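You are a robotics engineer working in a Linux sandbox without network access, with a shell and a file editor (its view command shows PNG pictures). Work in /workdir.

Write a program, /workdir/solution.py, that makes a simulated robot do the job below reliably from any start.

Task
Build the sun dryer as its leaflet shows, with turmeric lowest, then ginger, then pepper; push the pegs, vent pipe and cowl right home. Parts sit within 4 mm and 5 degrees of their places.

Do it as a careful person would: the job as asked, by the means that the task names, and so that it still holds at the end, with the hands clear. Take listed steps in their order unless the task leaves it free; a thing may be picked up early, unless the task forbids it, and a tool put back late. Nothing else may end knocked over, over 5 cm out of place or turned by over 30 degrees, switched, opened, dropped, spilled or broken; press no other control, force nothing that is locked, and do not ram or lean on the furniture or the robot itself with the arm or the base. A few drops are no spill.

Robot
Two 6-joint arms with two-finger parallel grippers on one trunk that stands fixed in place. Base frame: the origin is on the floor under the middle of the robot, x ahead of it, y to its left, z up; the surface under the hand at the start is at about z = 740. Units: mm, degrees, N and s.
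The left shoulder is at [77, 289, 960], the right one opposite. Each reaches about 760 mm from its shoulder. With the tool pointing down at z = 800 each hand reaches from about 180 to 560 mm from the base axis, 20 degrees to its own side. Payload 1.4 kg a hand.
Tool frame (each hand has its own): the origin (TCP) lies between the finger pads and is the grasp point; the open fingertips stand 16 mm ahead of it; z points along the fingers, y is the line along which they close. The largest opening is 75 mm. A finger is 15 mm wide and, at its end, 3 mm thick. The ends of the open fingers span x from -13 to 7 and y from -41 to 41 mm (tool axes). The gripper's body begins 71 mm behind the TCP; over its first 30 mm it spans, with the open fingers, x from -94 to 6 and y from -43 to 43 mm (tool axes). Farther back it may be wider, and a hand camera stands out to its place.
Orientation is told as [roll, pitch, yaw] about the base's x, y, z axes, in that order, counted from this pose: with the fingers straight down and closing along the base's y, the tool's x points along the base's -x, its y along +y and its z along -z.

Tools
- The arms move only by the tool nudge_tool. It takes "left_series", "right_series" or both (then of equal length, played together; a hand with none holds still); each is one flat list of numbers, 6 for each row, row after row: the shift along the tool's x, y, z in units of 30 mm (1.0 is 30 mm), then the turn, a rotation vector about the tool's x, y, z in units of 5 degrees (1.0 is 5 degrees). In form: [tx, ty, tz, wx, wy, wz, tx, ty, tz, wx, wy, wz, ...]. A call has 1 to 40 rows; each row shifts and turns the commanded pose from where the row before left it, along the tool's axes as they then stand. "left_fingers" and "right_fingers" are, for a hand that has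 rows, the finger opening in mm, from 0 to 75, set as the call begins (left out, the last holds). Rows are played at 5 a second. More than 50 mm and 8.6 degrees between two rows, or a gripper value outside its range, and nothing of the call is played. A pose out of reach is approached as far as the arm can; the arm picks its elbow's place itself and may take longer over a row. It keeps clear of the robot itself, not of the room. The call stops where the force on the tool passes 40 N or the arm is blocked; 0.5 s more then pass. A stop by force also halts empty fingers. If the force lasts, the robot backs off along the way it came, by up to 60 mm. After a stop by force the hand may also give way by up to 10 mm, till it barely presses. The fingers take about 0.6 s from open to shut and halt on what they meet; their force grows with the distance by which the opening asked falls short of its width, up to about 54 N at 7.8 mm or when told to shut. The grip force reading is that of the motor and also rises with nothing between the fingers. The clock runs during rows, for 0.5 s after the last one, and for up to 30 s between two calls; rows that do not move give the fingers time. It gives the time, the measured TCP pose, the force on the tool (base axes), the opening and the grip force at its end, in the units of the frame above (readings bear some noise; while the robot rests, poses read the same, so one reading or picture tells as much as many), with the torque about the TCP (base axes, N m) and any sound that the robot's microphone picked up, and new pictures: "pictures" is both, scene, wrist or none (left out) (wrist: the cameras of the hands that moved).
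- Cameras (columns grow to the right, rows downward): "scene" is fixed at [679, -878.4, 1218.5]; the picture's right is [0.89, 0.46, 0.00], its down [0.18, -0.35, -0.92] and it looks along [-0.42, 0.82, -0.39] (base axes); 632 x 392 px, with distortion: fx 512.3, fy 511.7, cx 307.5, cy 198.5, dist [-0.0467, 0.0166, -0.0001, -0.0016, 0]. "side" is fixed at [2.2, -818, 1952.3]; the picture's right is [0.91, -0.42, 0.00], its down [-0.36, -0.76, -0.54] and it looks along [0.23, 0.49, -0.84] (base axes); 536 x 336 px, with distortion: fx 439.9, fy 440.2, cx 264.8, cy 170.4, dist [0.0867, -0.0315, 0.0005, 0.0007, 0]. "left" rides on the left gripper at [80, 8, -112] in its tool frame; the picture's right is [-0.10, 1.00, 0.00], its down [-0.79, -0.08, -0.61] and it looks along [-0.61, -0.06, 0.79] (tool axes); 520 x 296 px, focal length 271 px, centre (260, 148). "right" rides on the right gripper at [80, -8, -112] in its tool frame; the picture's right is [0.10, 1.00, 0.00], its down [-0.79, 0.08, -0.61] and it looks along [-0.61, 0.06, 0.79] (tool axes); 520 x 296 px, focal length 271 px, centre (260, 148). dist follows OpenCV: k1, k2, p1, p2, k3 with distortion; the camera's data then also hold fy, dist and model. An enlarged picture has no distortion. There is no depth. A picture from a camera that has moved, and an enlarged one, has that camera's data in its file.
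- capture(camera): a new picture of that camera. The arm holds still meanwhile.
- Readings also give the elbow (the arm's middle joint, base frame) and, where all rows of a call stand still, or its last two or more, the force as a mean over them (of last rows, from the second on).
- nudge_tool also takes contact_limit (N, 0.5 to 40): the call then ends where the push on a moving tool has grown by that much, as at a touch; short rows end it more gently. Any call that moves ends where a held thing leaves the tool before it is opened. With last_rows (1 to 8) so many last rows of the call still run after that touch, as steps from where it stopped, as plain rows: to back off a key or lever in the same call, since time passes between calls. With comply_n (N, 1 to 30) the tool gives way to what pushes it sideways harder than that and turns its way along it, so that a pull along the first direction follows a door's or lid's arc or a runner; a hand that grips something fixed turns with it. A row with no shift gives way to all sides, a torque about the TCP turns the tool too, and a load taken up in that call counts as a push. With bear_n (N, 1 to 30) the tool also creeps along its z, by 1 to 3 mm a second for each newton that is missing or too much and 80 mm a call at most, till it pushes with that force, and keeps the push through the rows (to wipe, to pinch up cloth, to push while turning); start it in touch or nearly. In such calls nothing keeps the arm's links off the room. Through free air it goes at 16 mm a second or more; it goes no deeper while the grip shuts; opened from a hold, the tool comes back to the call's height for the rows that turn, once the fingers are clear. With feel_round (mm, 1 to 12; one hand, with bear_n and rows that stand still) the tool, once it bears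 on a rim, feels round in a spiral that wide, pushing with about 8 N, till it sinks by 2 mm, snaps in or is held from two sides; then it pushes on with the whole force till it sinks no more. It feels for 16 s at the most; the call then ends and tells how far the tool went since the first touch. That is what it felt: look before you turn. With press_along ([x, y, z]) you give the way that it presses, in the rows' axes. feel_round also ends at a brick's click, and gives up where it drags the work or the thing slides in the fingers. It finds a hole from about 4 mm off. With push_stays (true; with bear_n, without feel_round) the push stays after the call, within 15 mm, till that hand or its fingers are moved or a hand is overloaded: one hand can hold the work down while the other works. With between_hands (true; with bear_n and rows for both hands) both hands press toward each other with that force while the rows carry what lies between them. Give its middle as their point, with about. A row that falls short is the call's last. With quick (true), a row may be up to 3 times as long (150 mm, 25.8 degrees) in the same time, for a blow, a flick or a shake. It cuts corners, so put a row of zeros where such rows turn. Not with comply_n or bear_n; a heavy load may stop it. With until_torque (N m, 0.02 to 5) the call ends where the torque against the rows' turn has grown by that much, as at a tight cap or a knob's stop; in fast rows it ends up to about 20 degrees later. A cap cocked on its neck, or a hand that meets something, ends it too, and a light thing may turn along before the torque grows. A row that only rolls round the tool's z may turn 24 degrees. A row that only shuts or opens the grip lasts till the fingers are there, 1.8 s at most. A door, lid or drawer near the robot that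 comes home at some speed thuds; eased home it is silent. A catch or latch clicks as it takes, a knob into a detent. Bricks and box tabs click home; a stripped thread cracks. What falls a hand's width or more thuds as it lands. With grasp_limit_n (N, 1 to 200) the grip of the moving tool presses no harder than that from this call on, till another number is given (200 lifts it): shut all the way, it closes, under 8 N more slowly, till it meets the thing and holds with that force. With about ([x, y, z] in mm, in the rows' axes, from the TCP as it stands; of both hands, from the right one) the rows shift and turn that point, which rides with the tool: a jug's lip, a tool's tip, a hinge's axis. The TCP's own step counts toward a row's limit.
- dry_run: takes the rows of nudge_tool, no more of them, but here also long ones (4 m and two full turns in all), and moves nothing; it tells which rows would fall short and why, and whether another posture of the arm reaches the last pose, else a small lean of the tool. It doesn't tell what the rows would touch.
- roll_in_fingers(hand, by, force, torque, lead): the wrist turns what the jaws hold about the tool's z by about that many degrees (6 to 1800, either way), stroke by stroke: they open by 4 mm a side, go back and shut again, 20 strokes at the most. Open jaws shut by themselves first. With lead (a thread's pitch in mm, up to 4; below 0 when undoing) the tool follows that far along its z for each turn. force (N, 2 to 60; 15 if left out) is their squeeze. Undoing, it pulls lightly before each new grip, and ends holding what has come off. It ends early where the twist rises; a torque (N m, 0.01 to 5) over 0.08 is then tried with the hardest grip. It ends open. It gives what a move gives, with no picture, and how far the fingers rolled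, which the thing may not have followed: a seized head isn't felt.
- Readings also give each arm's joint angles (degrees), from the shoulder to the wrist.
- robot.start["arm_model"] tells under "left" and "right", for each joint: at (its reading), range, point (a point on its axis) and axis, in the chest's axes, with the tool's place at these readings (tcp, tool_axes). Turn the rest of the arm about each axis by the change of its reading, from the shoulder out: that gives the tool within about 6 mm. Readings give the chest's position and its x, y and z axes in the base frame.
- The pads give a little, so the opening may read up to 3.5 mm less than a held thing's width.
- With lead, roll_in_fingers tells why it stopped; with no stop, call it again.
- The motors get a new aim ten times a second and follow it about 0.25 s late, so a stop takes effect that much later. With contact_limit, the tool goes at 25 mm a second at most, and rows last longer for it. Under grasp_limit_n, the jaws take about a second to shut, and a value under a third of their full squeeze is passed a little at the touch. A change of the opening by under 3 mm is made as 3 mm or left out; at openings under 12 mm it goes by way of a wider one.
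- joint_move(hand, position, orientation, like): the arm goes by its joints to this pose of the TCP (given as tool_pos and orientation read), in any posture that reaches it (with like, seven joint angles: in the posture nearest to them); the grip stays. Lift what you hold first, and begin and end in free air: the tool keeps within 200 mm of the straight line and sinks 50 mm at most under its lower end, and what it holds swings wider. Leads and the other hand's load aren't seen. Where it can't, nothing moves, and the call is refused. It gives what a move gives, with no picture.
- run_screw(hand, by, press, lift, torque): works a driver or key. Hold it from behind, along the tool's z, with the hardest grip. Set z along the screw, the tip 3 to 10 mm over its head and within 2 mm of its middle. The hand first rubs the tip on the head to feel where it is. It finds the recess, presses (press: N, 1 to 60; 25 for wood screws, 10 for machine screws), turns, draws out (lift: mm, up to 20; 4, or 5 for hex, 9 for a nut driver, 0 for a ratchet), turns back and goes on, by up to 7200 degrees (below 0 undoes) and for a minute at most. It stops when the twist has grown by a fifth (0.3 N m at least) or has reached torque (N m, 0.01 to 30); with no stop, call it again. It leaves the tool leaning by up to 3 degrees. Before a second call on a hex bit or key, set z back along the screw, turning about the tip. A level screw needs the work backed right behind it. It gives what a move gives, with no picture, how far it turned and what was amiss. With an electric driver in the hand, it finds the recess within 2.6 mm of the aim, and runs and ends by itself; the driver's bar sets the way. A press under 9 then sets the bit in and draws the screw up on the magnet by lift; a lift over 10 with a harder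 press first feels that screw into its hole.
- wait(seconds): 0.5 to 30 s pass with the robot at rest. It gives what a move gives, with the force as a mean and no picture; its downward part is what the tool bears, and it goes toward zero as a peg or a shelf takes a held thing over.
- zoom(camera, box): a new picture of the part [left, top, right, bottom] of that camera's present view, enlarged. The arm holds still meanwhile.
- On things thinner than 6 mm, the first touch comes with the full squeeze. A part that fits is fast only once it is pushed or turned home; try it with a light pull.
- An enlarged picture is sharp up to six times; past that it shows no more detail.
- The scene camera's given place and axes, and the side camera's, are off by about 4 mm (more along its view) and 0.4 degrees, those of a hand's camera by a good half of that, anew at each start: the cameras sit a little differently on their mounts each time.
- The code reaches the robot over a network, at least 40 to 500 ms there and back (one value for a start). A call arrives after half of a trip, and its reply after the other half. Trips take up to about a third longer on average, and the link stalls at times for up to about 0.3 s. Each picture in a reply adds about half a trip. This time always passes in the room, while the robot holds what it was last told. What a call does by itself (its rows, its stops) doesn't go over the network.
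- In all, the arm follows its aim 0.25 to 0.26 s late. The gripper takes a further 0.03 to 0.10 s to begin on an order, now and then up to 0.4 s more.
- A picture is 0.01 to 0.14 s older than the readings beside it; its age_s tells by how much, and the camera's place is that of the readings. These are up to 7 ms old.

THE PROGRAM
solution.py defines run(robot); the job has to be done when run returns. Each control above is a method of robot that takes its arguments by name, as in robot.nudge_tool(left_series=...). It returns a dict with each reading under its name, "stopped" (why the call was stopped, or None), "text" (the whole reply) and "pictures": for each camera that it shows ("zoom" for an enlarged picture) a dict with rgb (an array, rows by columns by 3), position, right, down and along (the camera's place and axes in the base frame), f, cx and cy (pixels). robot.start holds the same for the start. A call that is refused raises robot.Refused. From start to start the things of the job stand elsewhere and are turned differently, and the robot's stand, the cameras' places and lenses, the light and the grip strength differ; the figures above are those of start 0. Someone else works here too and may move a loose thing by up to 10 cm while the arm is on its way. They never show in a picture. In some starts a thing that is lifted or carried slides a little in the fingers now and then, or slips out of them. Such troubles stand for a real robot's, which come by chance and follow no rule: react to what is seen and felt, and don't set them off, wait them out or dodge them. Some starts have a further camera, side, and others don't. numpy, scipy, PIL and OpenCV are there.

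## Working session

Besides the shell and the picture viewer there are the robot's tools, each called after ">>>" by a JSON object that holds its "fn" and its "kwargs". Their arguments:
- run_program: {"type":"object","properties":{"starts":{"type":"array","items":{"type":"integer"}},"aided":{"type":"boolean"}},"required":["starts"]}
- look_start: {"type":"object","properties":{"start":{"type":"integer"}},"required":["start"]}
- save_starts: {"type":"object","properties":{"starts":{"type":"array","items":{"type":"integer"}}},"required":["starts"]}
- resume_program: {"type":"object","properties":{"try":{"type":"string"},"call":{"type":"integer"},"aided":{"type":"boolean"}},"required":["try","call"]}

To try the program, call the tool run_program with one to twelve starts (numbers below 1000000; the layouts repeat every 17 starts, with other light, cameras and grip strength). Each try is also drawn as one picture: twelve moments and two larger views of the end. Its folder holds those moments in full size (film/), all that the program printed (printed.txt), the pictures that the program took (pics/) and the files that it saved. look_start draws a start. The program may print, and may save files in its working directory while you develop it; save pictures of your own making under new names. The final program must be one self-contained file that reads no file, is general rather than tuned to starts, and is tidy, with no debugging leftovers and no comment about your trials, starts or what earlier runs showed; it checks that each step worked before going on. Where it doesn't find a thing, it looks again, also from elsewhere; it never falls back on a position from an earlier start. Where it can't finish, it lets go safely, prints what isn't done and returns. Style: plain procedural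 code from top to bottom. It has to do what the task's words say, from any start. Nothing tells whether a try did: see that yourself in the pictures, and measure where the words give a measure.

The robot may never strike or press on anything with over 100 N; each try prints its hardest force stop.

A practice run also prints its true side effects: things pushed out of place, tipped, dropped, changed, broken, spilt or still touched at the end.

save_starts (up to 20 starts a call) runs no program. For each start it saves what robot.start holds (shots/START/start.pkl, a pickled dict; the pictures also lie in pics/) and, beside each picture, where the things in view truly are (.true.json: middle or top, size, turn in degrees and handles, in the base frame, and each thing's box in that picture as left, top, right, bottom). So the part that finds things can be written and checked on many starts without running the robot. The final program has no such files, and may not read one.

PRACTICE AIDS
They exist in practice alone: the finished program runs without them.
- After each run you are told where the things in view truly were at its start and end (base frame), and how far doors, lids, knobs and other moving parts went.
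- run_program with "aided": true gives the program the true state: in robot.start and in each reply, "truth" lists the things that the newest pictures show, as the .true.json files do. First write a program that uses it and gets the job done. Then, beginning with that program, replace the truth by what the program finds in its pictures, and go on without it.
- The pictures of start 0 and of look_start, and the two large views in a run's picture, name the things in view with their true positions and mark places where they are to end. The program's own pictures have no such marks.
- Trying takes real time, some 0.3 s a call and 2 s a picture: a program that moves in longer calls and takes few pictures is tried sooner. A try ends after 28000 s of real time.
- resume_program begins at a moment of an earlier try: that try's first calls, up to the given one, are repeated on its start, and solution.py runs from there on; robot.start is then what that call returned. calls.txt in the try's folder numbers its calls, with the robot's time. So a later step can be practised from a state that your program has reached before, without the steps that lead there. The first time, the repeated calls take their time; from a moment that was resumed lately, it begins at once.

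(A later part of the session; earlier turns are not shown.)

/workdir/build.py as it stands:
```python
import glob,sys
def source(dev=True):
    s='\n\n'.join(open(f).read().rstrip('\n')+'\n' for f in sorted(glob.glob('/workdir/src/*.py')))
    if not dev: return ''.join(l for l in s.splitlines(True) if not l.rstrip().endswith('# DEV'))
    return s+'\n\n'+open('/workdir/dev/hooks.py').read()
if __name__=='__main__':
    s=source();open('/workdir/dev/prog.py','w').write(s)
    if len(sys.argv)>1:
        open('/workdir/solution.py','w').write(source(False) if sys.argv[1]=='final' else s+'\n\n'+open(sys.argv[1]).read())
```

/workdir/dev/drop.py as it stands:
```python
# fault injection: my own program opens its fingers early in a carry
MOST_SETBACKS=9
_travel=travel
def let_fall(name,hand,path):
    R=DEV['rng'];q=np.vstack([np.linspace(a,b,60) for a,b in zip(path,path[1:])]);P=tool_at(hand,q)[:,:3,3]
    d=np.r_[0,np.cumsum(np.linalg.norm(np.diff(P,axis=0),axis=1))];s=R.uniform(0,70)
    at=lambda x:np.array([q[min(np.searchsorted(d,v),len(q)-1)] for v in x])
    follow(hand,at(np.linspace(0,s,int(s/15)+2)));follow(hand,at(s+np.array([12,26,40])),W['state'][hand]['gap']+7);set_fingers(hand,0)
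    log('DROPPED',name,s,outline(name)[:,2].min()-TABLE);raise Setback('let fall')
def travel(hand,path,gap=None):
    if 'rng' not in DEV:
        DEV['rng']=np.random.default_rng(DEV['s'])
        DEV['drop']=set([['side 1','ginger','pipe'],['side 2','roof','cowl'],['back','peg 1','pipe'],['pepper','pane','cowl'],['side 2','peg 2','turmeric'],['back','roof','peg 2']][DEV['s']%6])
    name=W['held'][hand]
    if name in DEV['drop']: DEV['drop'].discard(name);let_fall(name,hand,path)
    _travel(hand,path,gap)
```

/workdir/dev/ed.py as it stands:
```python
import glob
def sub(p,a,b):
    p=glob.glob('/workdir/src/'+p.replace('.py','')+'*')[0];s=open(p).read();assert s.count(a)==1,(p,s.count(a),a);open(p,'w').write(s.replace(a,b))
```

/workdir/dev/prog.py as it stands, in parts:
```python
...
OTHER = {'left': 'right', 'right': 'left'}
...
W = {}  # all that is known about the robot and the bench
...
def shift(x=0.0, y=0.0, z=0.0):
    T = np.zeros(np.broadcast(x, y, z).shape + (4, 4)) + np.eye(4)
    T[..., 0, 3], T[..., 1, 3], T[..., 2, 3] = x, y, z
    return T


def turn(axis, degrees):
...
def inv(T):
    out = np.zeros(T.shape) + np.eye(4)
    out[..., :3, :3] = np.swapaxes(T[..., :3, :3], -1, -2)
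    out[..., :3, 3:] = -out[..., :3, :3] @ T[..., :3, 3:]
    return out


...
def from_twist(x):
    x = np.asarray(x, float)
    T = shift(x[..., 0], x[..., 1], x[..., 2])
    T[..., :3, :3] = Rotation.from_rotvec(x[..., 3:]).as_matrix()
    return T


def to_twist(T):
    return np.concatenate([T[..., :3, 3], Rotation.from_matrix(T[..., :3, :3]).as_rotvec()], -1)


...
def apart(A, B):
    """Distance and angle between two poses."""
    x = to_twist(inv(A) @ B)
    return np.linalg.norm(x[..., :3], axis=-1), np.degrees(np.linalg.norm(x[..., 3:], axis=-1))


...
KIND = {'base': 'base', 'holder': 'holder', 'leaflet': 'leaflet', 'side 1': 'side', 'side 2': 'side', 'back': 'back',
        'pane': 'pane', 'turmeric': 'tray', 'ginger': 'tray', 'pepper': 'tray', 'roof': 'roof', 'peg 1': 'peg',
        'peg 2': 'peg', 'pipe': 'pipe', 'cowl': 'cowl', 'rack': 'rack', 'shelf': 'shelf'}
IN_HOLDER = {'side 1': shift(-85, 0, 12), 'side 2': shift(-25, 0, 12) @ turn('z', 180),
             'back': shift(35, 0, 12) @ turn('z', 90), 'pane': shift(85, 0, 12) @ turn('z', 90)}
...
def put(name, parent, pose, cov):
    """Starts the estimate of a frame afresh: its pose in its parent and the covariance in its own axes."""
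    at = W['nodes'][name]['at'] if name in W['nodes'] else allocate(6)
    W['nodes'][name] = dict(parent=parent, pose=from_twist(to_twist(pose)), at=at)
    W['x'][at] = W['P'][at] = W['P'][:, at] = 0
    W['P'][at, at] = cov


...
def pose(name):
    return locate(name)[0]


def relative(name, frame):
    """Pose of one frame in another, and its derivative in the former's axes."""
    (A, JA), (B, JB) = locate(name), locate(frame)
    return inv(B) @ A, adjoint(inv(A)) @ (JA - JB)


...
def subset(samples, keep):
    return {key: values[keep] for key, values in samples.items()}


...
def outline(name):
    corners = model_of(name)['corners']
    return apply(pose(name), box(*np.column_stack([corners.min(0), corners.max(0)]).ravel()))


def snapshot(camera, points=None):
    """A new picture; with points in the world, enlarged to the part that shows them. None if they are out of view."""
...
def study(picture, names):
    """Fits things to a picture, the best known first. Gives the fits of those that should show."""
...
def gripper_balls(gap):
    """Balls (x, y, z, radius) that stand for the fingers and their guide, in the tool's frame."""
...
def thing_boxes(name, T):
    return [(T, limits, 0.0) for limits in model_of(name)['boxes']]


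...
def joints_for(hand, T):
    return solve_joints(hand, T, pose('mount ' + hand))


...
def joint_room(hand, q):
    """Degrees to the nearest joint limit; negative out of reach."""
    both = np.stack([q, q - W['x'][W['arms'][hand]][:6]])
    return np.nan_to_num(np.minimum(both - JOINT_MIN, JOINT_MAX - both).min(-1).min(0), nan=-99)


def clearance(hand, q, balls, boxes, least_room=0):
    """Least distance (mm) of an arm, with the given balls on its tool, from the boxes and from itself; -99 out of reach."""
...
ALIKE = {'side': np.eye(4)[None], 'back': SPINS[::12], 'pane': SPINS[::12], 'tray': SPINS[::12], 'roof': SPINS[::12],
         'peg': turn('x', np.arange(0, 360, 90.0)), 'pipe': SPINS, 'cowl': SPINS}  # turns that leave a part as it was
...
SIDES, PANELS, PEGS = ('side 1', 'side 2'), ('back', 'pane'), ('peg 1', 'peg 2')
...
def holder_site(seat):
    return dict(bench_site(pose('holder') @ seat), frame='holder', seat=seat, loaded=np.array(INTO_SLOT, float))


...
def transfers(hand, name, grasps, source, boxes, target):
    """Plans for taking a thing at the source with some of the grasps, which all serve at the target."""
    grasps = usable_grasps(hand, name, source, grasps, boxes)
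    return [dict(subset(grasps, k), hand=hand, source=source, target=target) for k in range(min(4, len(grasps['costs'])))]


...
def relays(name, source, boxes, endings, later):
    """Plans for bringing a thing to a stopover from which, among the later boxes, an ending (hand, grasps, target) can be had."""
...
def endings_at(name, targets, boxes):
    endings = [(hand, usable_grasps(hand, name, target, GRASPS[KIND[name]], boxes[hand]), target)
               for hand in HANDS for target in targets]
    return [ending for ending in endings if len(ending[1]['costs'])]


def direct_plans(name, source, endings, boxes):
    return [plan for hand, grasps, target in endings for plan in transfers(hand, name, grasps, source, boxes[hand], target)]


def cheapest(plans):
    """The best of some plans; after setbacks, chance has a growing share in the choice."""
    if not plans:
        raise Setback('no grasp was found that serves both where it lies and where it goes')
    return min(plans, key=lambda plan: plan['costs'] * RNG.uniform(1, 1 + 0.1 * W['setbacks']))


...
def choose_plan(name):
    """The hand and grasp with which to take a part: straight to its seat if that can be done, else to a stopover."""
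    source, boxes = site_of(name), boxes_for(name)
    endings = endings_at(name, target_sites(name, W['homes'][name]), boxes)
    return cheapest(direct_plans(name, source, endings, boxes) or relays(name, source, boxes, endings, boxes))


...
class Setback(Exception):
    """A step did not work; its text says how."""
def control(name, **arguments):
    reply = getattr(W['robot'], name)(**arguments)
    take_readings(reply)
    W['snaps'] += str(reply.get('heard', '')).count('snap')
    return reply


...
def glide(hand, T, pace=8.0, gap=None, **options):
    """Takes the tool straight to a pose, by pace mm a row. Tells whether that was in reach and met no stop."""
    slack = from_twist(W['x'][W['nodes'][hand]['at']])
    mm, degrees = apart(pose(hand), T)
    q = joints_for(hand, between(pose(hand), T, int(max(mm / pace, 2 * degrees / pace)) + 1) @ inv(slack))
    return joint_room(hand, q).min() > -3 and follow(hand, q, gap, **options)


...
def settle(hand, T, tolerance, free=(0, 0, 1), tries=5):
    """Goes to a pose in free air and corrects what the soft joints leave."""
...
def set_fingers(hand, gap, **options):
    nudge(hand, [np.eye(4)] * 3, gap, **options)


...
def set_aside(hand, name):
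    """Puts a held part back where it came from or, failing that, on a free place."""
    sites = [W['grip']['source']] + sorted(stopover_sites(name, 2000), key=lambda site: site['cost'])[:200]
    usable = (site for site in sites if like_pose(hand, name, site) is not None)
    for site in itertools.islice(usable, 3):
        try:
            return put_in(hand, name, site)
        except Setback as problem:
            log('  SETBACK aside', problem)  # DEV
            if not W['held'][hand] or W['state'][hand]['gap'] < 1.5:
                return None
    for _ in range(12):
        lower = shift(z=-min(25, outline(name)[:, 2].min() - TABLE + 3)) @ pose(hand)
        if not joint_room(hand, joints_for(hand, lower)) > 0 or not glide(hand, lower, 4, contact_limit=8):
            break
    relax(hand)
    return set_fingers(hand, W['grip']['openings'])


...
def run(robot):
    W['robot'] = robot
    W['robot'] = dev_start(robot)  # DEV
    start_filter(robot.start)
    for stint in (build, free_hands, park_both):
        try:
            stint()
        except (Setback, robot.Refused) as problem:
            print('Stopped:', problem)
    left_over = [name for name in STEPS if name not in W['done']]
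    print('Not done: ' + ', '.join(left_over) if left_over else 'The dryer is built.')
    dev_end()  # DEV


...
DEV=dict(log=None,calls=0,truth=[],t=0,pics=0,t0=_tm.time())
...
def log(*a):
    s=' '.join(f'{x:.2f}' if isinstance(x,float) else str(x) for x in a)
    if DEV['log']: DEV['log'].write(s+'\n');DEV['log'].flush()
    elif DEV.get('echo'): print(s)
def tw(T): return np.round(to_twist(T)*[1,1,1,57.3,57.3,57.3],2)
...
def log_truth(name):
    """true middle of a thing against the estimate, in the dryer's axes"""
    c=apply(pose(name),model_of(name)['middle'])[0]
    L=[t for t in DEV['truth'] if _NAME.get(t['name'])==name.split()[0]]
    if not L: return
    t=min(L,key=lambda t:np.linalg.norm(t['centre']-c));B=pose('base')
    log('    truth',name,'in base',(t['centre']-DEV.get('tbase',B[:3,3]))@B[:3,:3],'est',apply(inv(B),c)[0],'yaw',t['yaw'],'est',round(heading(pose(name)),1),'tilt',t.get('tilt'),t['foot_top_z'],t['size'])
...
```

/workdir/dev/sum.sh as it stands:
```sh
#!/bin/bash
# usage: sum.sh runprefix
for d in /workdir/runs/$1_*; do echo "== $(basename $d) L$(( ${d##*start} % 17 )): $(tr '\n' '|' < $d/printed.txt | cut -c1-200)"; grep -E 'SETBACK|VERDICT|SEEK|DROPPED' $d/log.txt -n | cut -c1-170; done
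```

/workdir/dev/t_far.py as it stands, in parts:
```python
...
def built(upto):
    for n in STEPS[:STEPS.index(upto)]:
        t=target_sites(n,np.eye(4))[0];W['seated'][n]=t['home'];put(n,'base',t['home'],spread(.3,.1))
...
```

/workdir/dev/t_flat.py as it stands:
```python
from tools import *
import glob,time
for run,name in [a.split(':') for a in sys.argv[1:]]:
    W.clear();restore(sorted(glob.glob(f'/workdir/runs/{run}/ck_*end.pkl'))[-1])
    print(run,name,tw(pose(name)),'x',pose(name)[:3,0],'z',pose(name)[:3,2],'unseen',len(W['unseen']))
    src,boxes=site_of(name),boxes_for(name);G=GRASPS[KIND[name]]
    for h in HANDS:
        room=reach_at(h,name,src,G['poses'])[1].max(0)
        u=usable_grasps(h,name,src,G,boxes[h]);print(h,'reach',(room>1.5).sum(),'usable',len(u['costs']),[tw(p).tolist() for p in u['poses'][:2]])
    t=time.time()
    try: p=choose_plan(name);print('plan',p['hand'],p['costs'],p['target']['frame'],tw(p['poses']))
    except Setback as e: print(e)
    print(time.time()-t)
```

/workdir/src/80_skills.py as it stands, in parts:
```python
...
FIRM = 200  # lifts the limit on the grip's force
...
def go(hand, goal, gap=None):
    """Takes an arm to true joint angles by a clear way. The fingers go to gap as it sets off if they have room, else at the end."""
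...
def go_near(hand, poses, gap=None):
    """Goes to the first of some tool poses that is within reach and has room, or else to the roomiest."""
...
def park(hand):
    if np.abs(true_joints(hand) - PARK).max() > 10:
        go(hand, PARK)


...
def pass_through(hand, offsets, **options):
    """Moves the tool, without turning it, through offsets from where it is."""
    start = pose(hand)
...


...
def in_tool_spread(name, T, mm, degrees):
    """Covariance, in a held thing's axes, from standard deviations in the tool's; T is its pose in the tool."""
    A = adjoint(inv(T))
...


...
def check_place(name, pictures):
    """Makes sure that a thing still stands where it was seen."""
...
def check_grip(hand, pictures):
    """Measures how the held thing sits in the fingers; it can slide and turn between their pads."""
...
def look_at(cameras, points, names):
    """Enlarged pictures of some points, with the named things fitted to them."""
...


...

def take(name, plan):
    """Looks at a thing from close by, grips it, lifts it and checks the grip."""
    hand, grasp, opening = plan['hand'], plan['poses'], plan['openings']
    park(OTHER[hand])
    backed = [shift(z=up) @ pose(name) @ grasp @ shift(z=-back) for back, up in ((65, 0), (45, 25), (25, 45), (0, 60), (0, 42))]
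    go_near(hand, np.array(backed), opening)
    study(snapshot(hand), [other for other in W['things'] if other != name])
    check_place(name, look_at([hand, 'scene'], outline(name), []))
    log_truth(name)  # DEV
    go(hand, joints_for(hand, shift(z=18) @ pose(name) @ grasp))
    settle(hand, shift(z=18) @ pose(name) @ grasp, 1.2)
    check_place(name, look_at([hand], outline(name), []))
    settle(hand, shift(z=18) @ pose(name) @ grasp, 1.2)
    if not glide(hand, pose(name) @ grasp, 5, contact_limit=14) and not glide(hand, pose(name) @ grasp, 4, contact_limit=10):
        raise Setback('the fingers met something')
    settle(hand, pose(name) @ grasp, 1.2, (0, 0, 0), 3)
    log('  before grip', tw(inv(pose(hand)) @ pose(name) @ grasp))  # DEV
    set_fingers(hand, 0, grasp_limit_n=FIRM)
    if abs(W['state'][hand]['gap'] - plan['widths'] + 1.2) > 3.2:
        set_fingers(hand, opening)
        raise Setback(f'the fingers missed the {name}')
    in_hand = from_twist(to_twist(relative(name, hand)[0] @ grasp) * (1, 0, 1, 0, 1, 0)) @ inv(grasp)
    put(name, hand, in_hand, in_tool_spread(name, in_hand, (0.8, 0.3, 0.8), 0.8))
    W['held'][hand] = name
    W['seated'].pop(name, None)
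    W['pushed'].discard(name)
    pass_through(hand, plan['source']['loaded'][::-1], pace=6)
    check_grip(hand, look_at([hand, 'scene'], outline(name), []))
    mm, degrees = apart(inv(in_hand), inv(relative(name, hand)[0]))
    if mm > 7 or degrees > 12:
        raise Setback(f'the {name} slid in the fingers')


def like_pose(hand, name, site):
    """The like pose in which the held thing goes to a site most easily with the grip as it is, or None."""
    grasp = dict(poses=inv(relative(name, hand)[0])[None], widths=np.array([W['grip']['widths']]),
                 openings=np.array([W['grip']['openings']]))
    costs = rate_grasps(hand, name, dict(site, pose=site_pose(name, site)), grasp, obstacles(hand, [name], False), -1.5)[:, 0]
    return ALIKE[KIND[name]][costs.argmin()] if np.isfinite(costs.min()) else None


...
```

View /tmp/m.png

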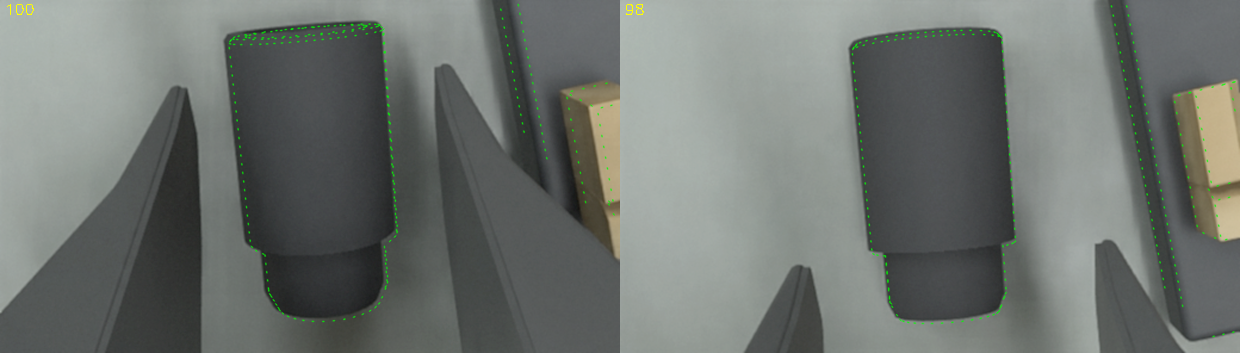

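```bash
cd /workdir
cat > /tmp/e.py <<'EOF'
import sys;sys.path.insert(0,'/workdir/dev')
from ed import sub
sub('65_sites','''    return [dict(subset(grasps, k), hand=hand, source=source, target=target) for k in range(min(4, len(grasps['costs'])))]
''','''    return [dict(subset(grasps, k), hand=hand, source=source, target=target, approach=grasps['poses'][k], slant=0,
                 hover=source['empty'][0], lift=source['loaded'][::-1]) for k in range(min(4, len(grasps['costs'])))]


def edge_plans(name, endings, boxes):
    """Plans for a board that has fallen over: the fingers come at an edge along their own line, at a slant if need be."""
    plans, source, likes = [], holder_site(IN_HOLDER[name]), ALIKE[KIND[name]]
    if name in PANELS:
        likes = np.concatenate([likes, likes @ shift(z=124) @ turn('x', 180)])
    for (hand, grasps, target), like, slant in itertools.product(
            endings + endings_at(name, [dict(source, cost=20)], boxes), likes, range(-32, 33, 8)):
        grasps = subset(grasps, grasps['widths'] < 20)
        approach, lift = like @ grasps['poses'] @ turn('x', slant), 45 + 2.5 * abs(slant)
        T = pose(name) @ approach
        q = joints_for(hand, np.array([T, T @ shift(z=-25), T @ shift(z=-45), shift(z=lift) @ T]))
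        room = joint_room(hand, q).min(0)
        gaps = np.where(room > 1.5, 40.0, -99.0)
        balls = gripper_balls(grasps['openings'].max(initial=0) + abs(slant) / 2)
        for k in range(len(q)):
            own = thing_boxes(name, pose(name)) * (k < 3)
            gaps[gaps > 1] = np.minimum(gaps[gaps > 1], clearance(hand, q[k][gaps > 1], balls, boxes[hand] + own))
        plans += [dict(subset(grasps, k), hand=hand, source=source, target=target, approach=approach[k], slant=abs(slant),
                       hover=-25 * T[k, :3, 2], lift=[(0, 0, lift / 3), (0, 0, lift)],
                       costs=grasps['costs'][k] + 50 / room[k] + 12 / gaps[k] + abs(slant) / 2 + 10 * (like[2, 2] < 0))
                  for k in np.flatnonzero(gaps > 1)]
    return plans
''')
sub('65_sites','''    return cheapest(direct_plans(name, source, endings, boxes) or relays(name, source, boxes, endings, boxes))
''','''    plans = direct_plans(name, source, endings, boxes) or relays(name, source, boxes, endings, boxes)
    return cheapest(plans or (edge_plans(name, endings, boxes) if name in IN_HOLDER and not source['frame'] else []))
''')
p='/workdir/src/80_skills.py';s=open(p).read()
a=s.index('def take(');b=s.index('def like_pose(')
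s=s[:a]+'''def take(name, plan):
    """Looks at a thing from close by, grips it, lifts it and checks the grip."""
    hand, approach, hover = plan['hand'], plan['approach'], shift(*plan['hover'])
    opening = plan['openings'] + plan['slant'] / 2
    park(OTHER[hand])
    go_near(hand, np.array([shift(z=up) @ pose(name) @ approach @ shift(z=-back)
                            for back, up in ((65, 0), (45, 25), (25, 45), (0, 60), (45, 0), (0, 42))]), opening)
    study(snapshot(hand), [other for other in W['things'] if other != name])
    check_place(name, look_at([hand, 'scene'], outline(name), []))
    log_truth(name)  # DEV
    go(hand, joints_for(hand, hover @ pose(name) @ approach))
    settle(hand, hover @ pose(name) @ approach, 1.2)
    check_place(name, look_at([hand], outline(name), []))
    goal = pose(name) @ approach
    settle(hand, hover @ goal, 1.2)
    if not glide(hand, goal, 5, contact_limit=14) and not glide(hand, goal, 4, contact_limit=10):
        raise Setback('the fingers met something')
    settle(hand, goal, 1.2, (0, 0, 0), 3)
    log('  before grip', tw(inv(pose(hand)) @ goal))  # DEV
    set_fingers(hand, 0, grasp_limit_n=FIRM)
    if not -4.4 < W['state'][hand]['gap'] - plan['widths'] < 2 + plan['slant'] / 2:
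        set_fingers(hand, opening)
        raise Setback(f'the fingers missed the {name}')
    in_hand = from_twist(to_twist(relative(name, hand)[0] @ approach) * (1, 0, 1, 0, 1, 0)) @ inv(plan['poses'])
    put(name, hand, in_hand, in_tool_spread(name, in_hand, (0.8, 0.3, 0.8), 0.8))
    W['held'][hand] = name
    W['seated'].pop(name, None)
    W['pushed'].discard(name)
    pass_through(hand, plan['lift'], pace=6)
    check_grip(hand, look_at([hand, 'scene'], outline(name), []))
    mm, degrees = apart(inv(in_hand), inv(relative(name, hand)[0]))
    if mm > 7 or degrees > 12:
        raise Setback(f'the {name} slid in the fingers')


'''+s[b:]
open(p,'w').write(s)
sub('70_motion','''    reply = getattr(W['robot'], name)(**arguments)
''','''    try:
        reply = getattr(W['robot'], name)(**arguments)
    except W['robot'].Refused as refusal:
        raise Setback(f'the robot refused: {refusal}') from None
''')
sub('90_job',"except (Setback, robot.Refused) as problem","except Setback as problem")
EOF
python3 /tmp/e.py; python3 build.py; cd dev; sed -i "s/tw(p\['poses'\]))$/tw(p['poses']),p['slant'])/" t_flat.py; python3 t_flat.py "042_start211:side 2" "042_start216:side 2" "042_start218:back"; cd ..; grep -h -B1 -E 'fit .* (peg|cowl|pipe)' runs/04[01]*/log.txt >/dev/null; python3 - <<'EOF'
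import glob,re,collections,numpy as np
best=collections.defaultdict(list);rest=collections.defaultdict(list)
for f in glob.glob('/workdir/runs/0[34]*/log.txt'):
    d=collections.defaultdict(list)
    for l in open(f):
        if l.startswith('PLAN'): break
        m=re.match(r'\s+candidate (.*?) \[(.*?)\] ([\d.]+)',l)
        if m: d[m.group(1)].append(float(m.group(3)))
    for n,v in d.items(): best[n.split()[0]].append(max(v))
for n,v in best.items(): print(n,len(v),np.round(np.sort(v)[:5],2),np.median(v))
EOF
```

```text
042_start211 side 2 [ 444.67 -321.21  789.46  -68.31   72.14   51.32] x [ 0.14 -0.11 -0.98] z [ 0.21  0.97 -0.08] unseen 12
left reach 250 usable 0 []
right reach 18 usable 0 []
no grasp was found that serves both where it lies and where it goes
1.01820969581604
042_start216 side 2 [ 504.73 -256.64  780.03   48.82   79.97  -48.82] x [ 0. -0. -1.] z [ 0.46 -0.89  0.  ] unseen 11
left reach 0 usable 0 []
right reach 80 usable 0 []
no grasp was found that serves both where it lies and where it goes
0.9984743595123291
042_start218 back [ 512.22 -324.45  773.62    4.49 -124.32 -125.87] x [-1.   -0.07  0.  ] z [-0.07  1.    0.01] unseen 12
left reach 1828 usable 0 []
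right reach 134 usable 0 []
no grasp was found that serves both where it lies and where it goes
1.1680424213409424
base 38 [0.   0.   0.82 0.82 0.83] 0.87
rack 26 [0.8  0.8  0.8  0.81 0.82] 0.83
roof 38 [0.78 0.79 0.8  0.82 0.82] 0.86
turmeric 37 [0.84 0.84 0.84 0.84 0.85] 0.88
ginger 37 [0.   0.84 0.84 0.85 0.85] 0.89
pepper 38 [0.83 0.86 0.86 0.86 0.87] 0.91
leaflet 39 [0. 0. 0. 0. 0.] 0.79
pipe 40 [0.86 0.86 0.87 0.87 0.88] 0.905
cowl 40 [0. 0. 0. 0. 0.] 0.815
peg 80 [0.84 0.84 0.84 0.85 0.85] 0.91
```

```bash
cd /workdir; ls; wc -l src/*; cat build.py
```

```text
build.py
dev
lay.py
mont.py
pics
runs
shots
solution.py
src
start0
   164 src/10_frames.py
   166 src/20_models.py
   170 src/30_filter.py
   241 src/40_vision.py
    83 src/45_looking.py
   274 src/50_finding.py
   241 src/60_plan.py
   239 src/65_sites.py
   129 src/70_motion.py
   388 src/80_skills.py
   236 src/90_job.py
  2331 total
import glob,sys
def source(dev=True):
    s='\n\n'.join(open(f).read().rstrip('\n')+'\n' for f in sorted(glob.glob('/workdir/src/*.py')))
    if not dev: return ''.join(l for l in s.splitlines(True) if not l.rstrip().endswith('# DEV'))
    return s+'\n\n'+open('/workdir/dev/hooks.py').read()
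if __name__=='__main__':
    s=source();open('/workdir/dev/prog.py','w').write(s)
    if len(sys.argv)>1:
        open('/workdir/solution.py','w').write(source(False) if sys.argv[1]=='final' else s+'\n\n'+open(sys.argv[1]).read())
```

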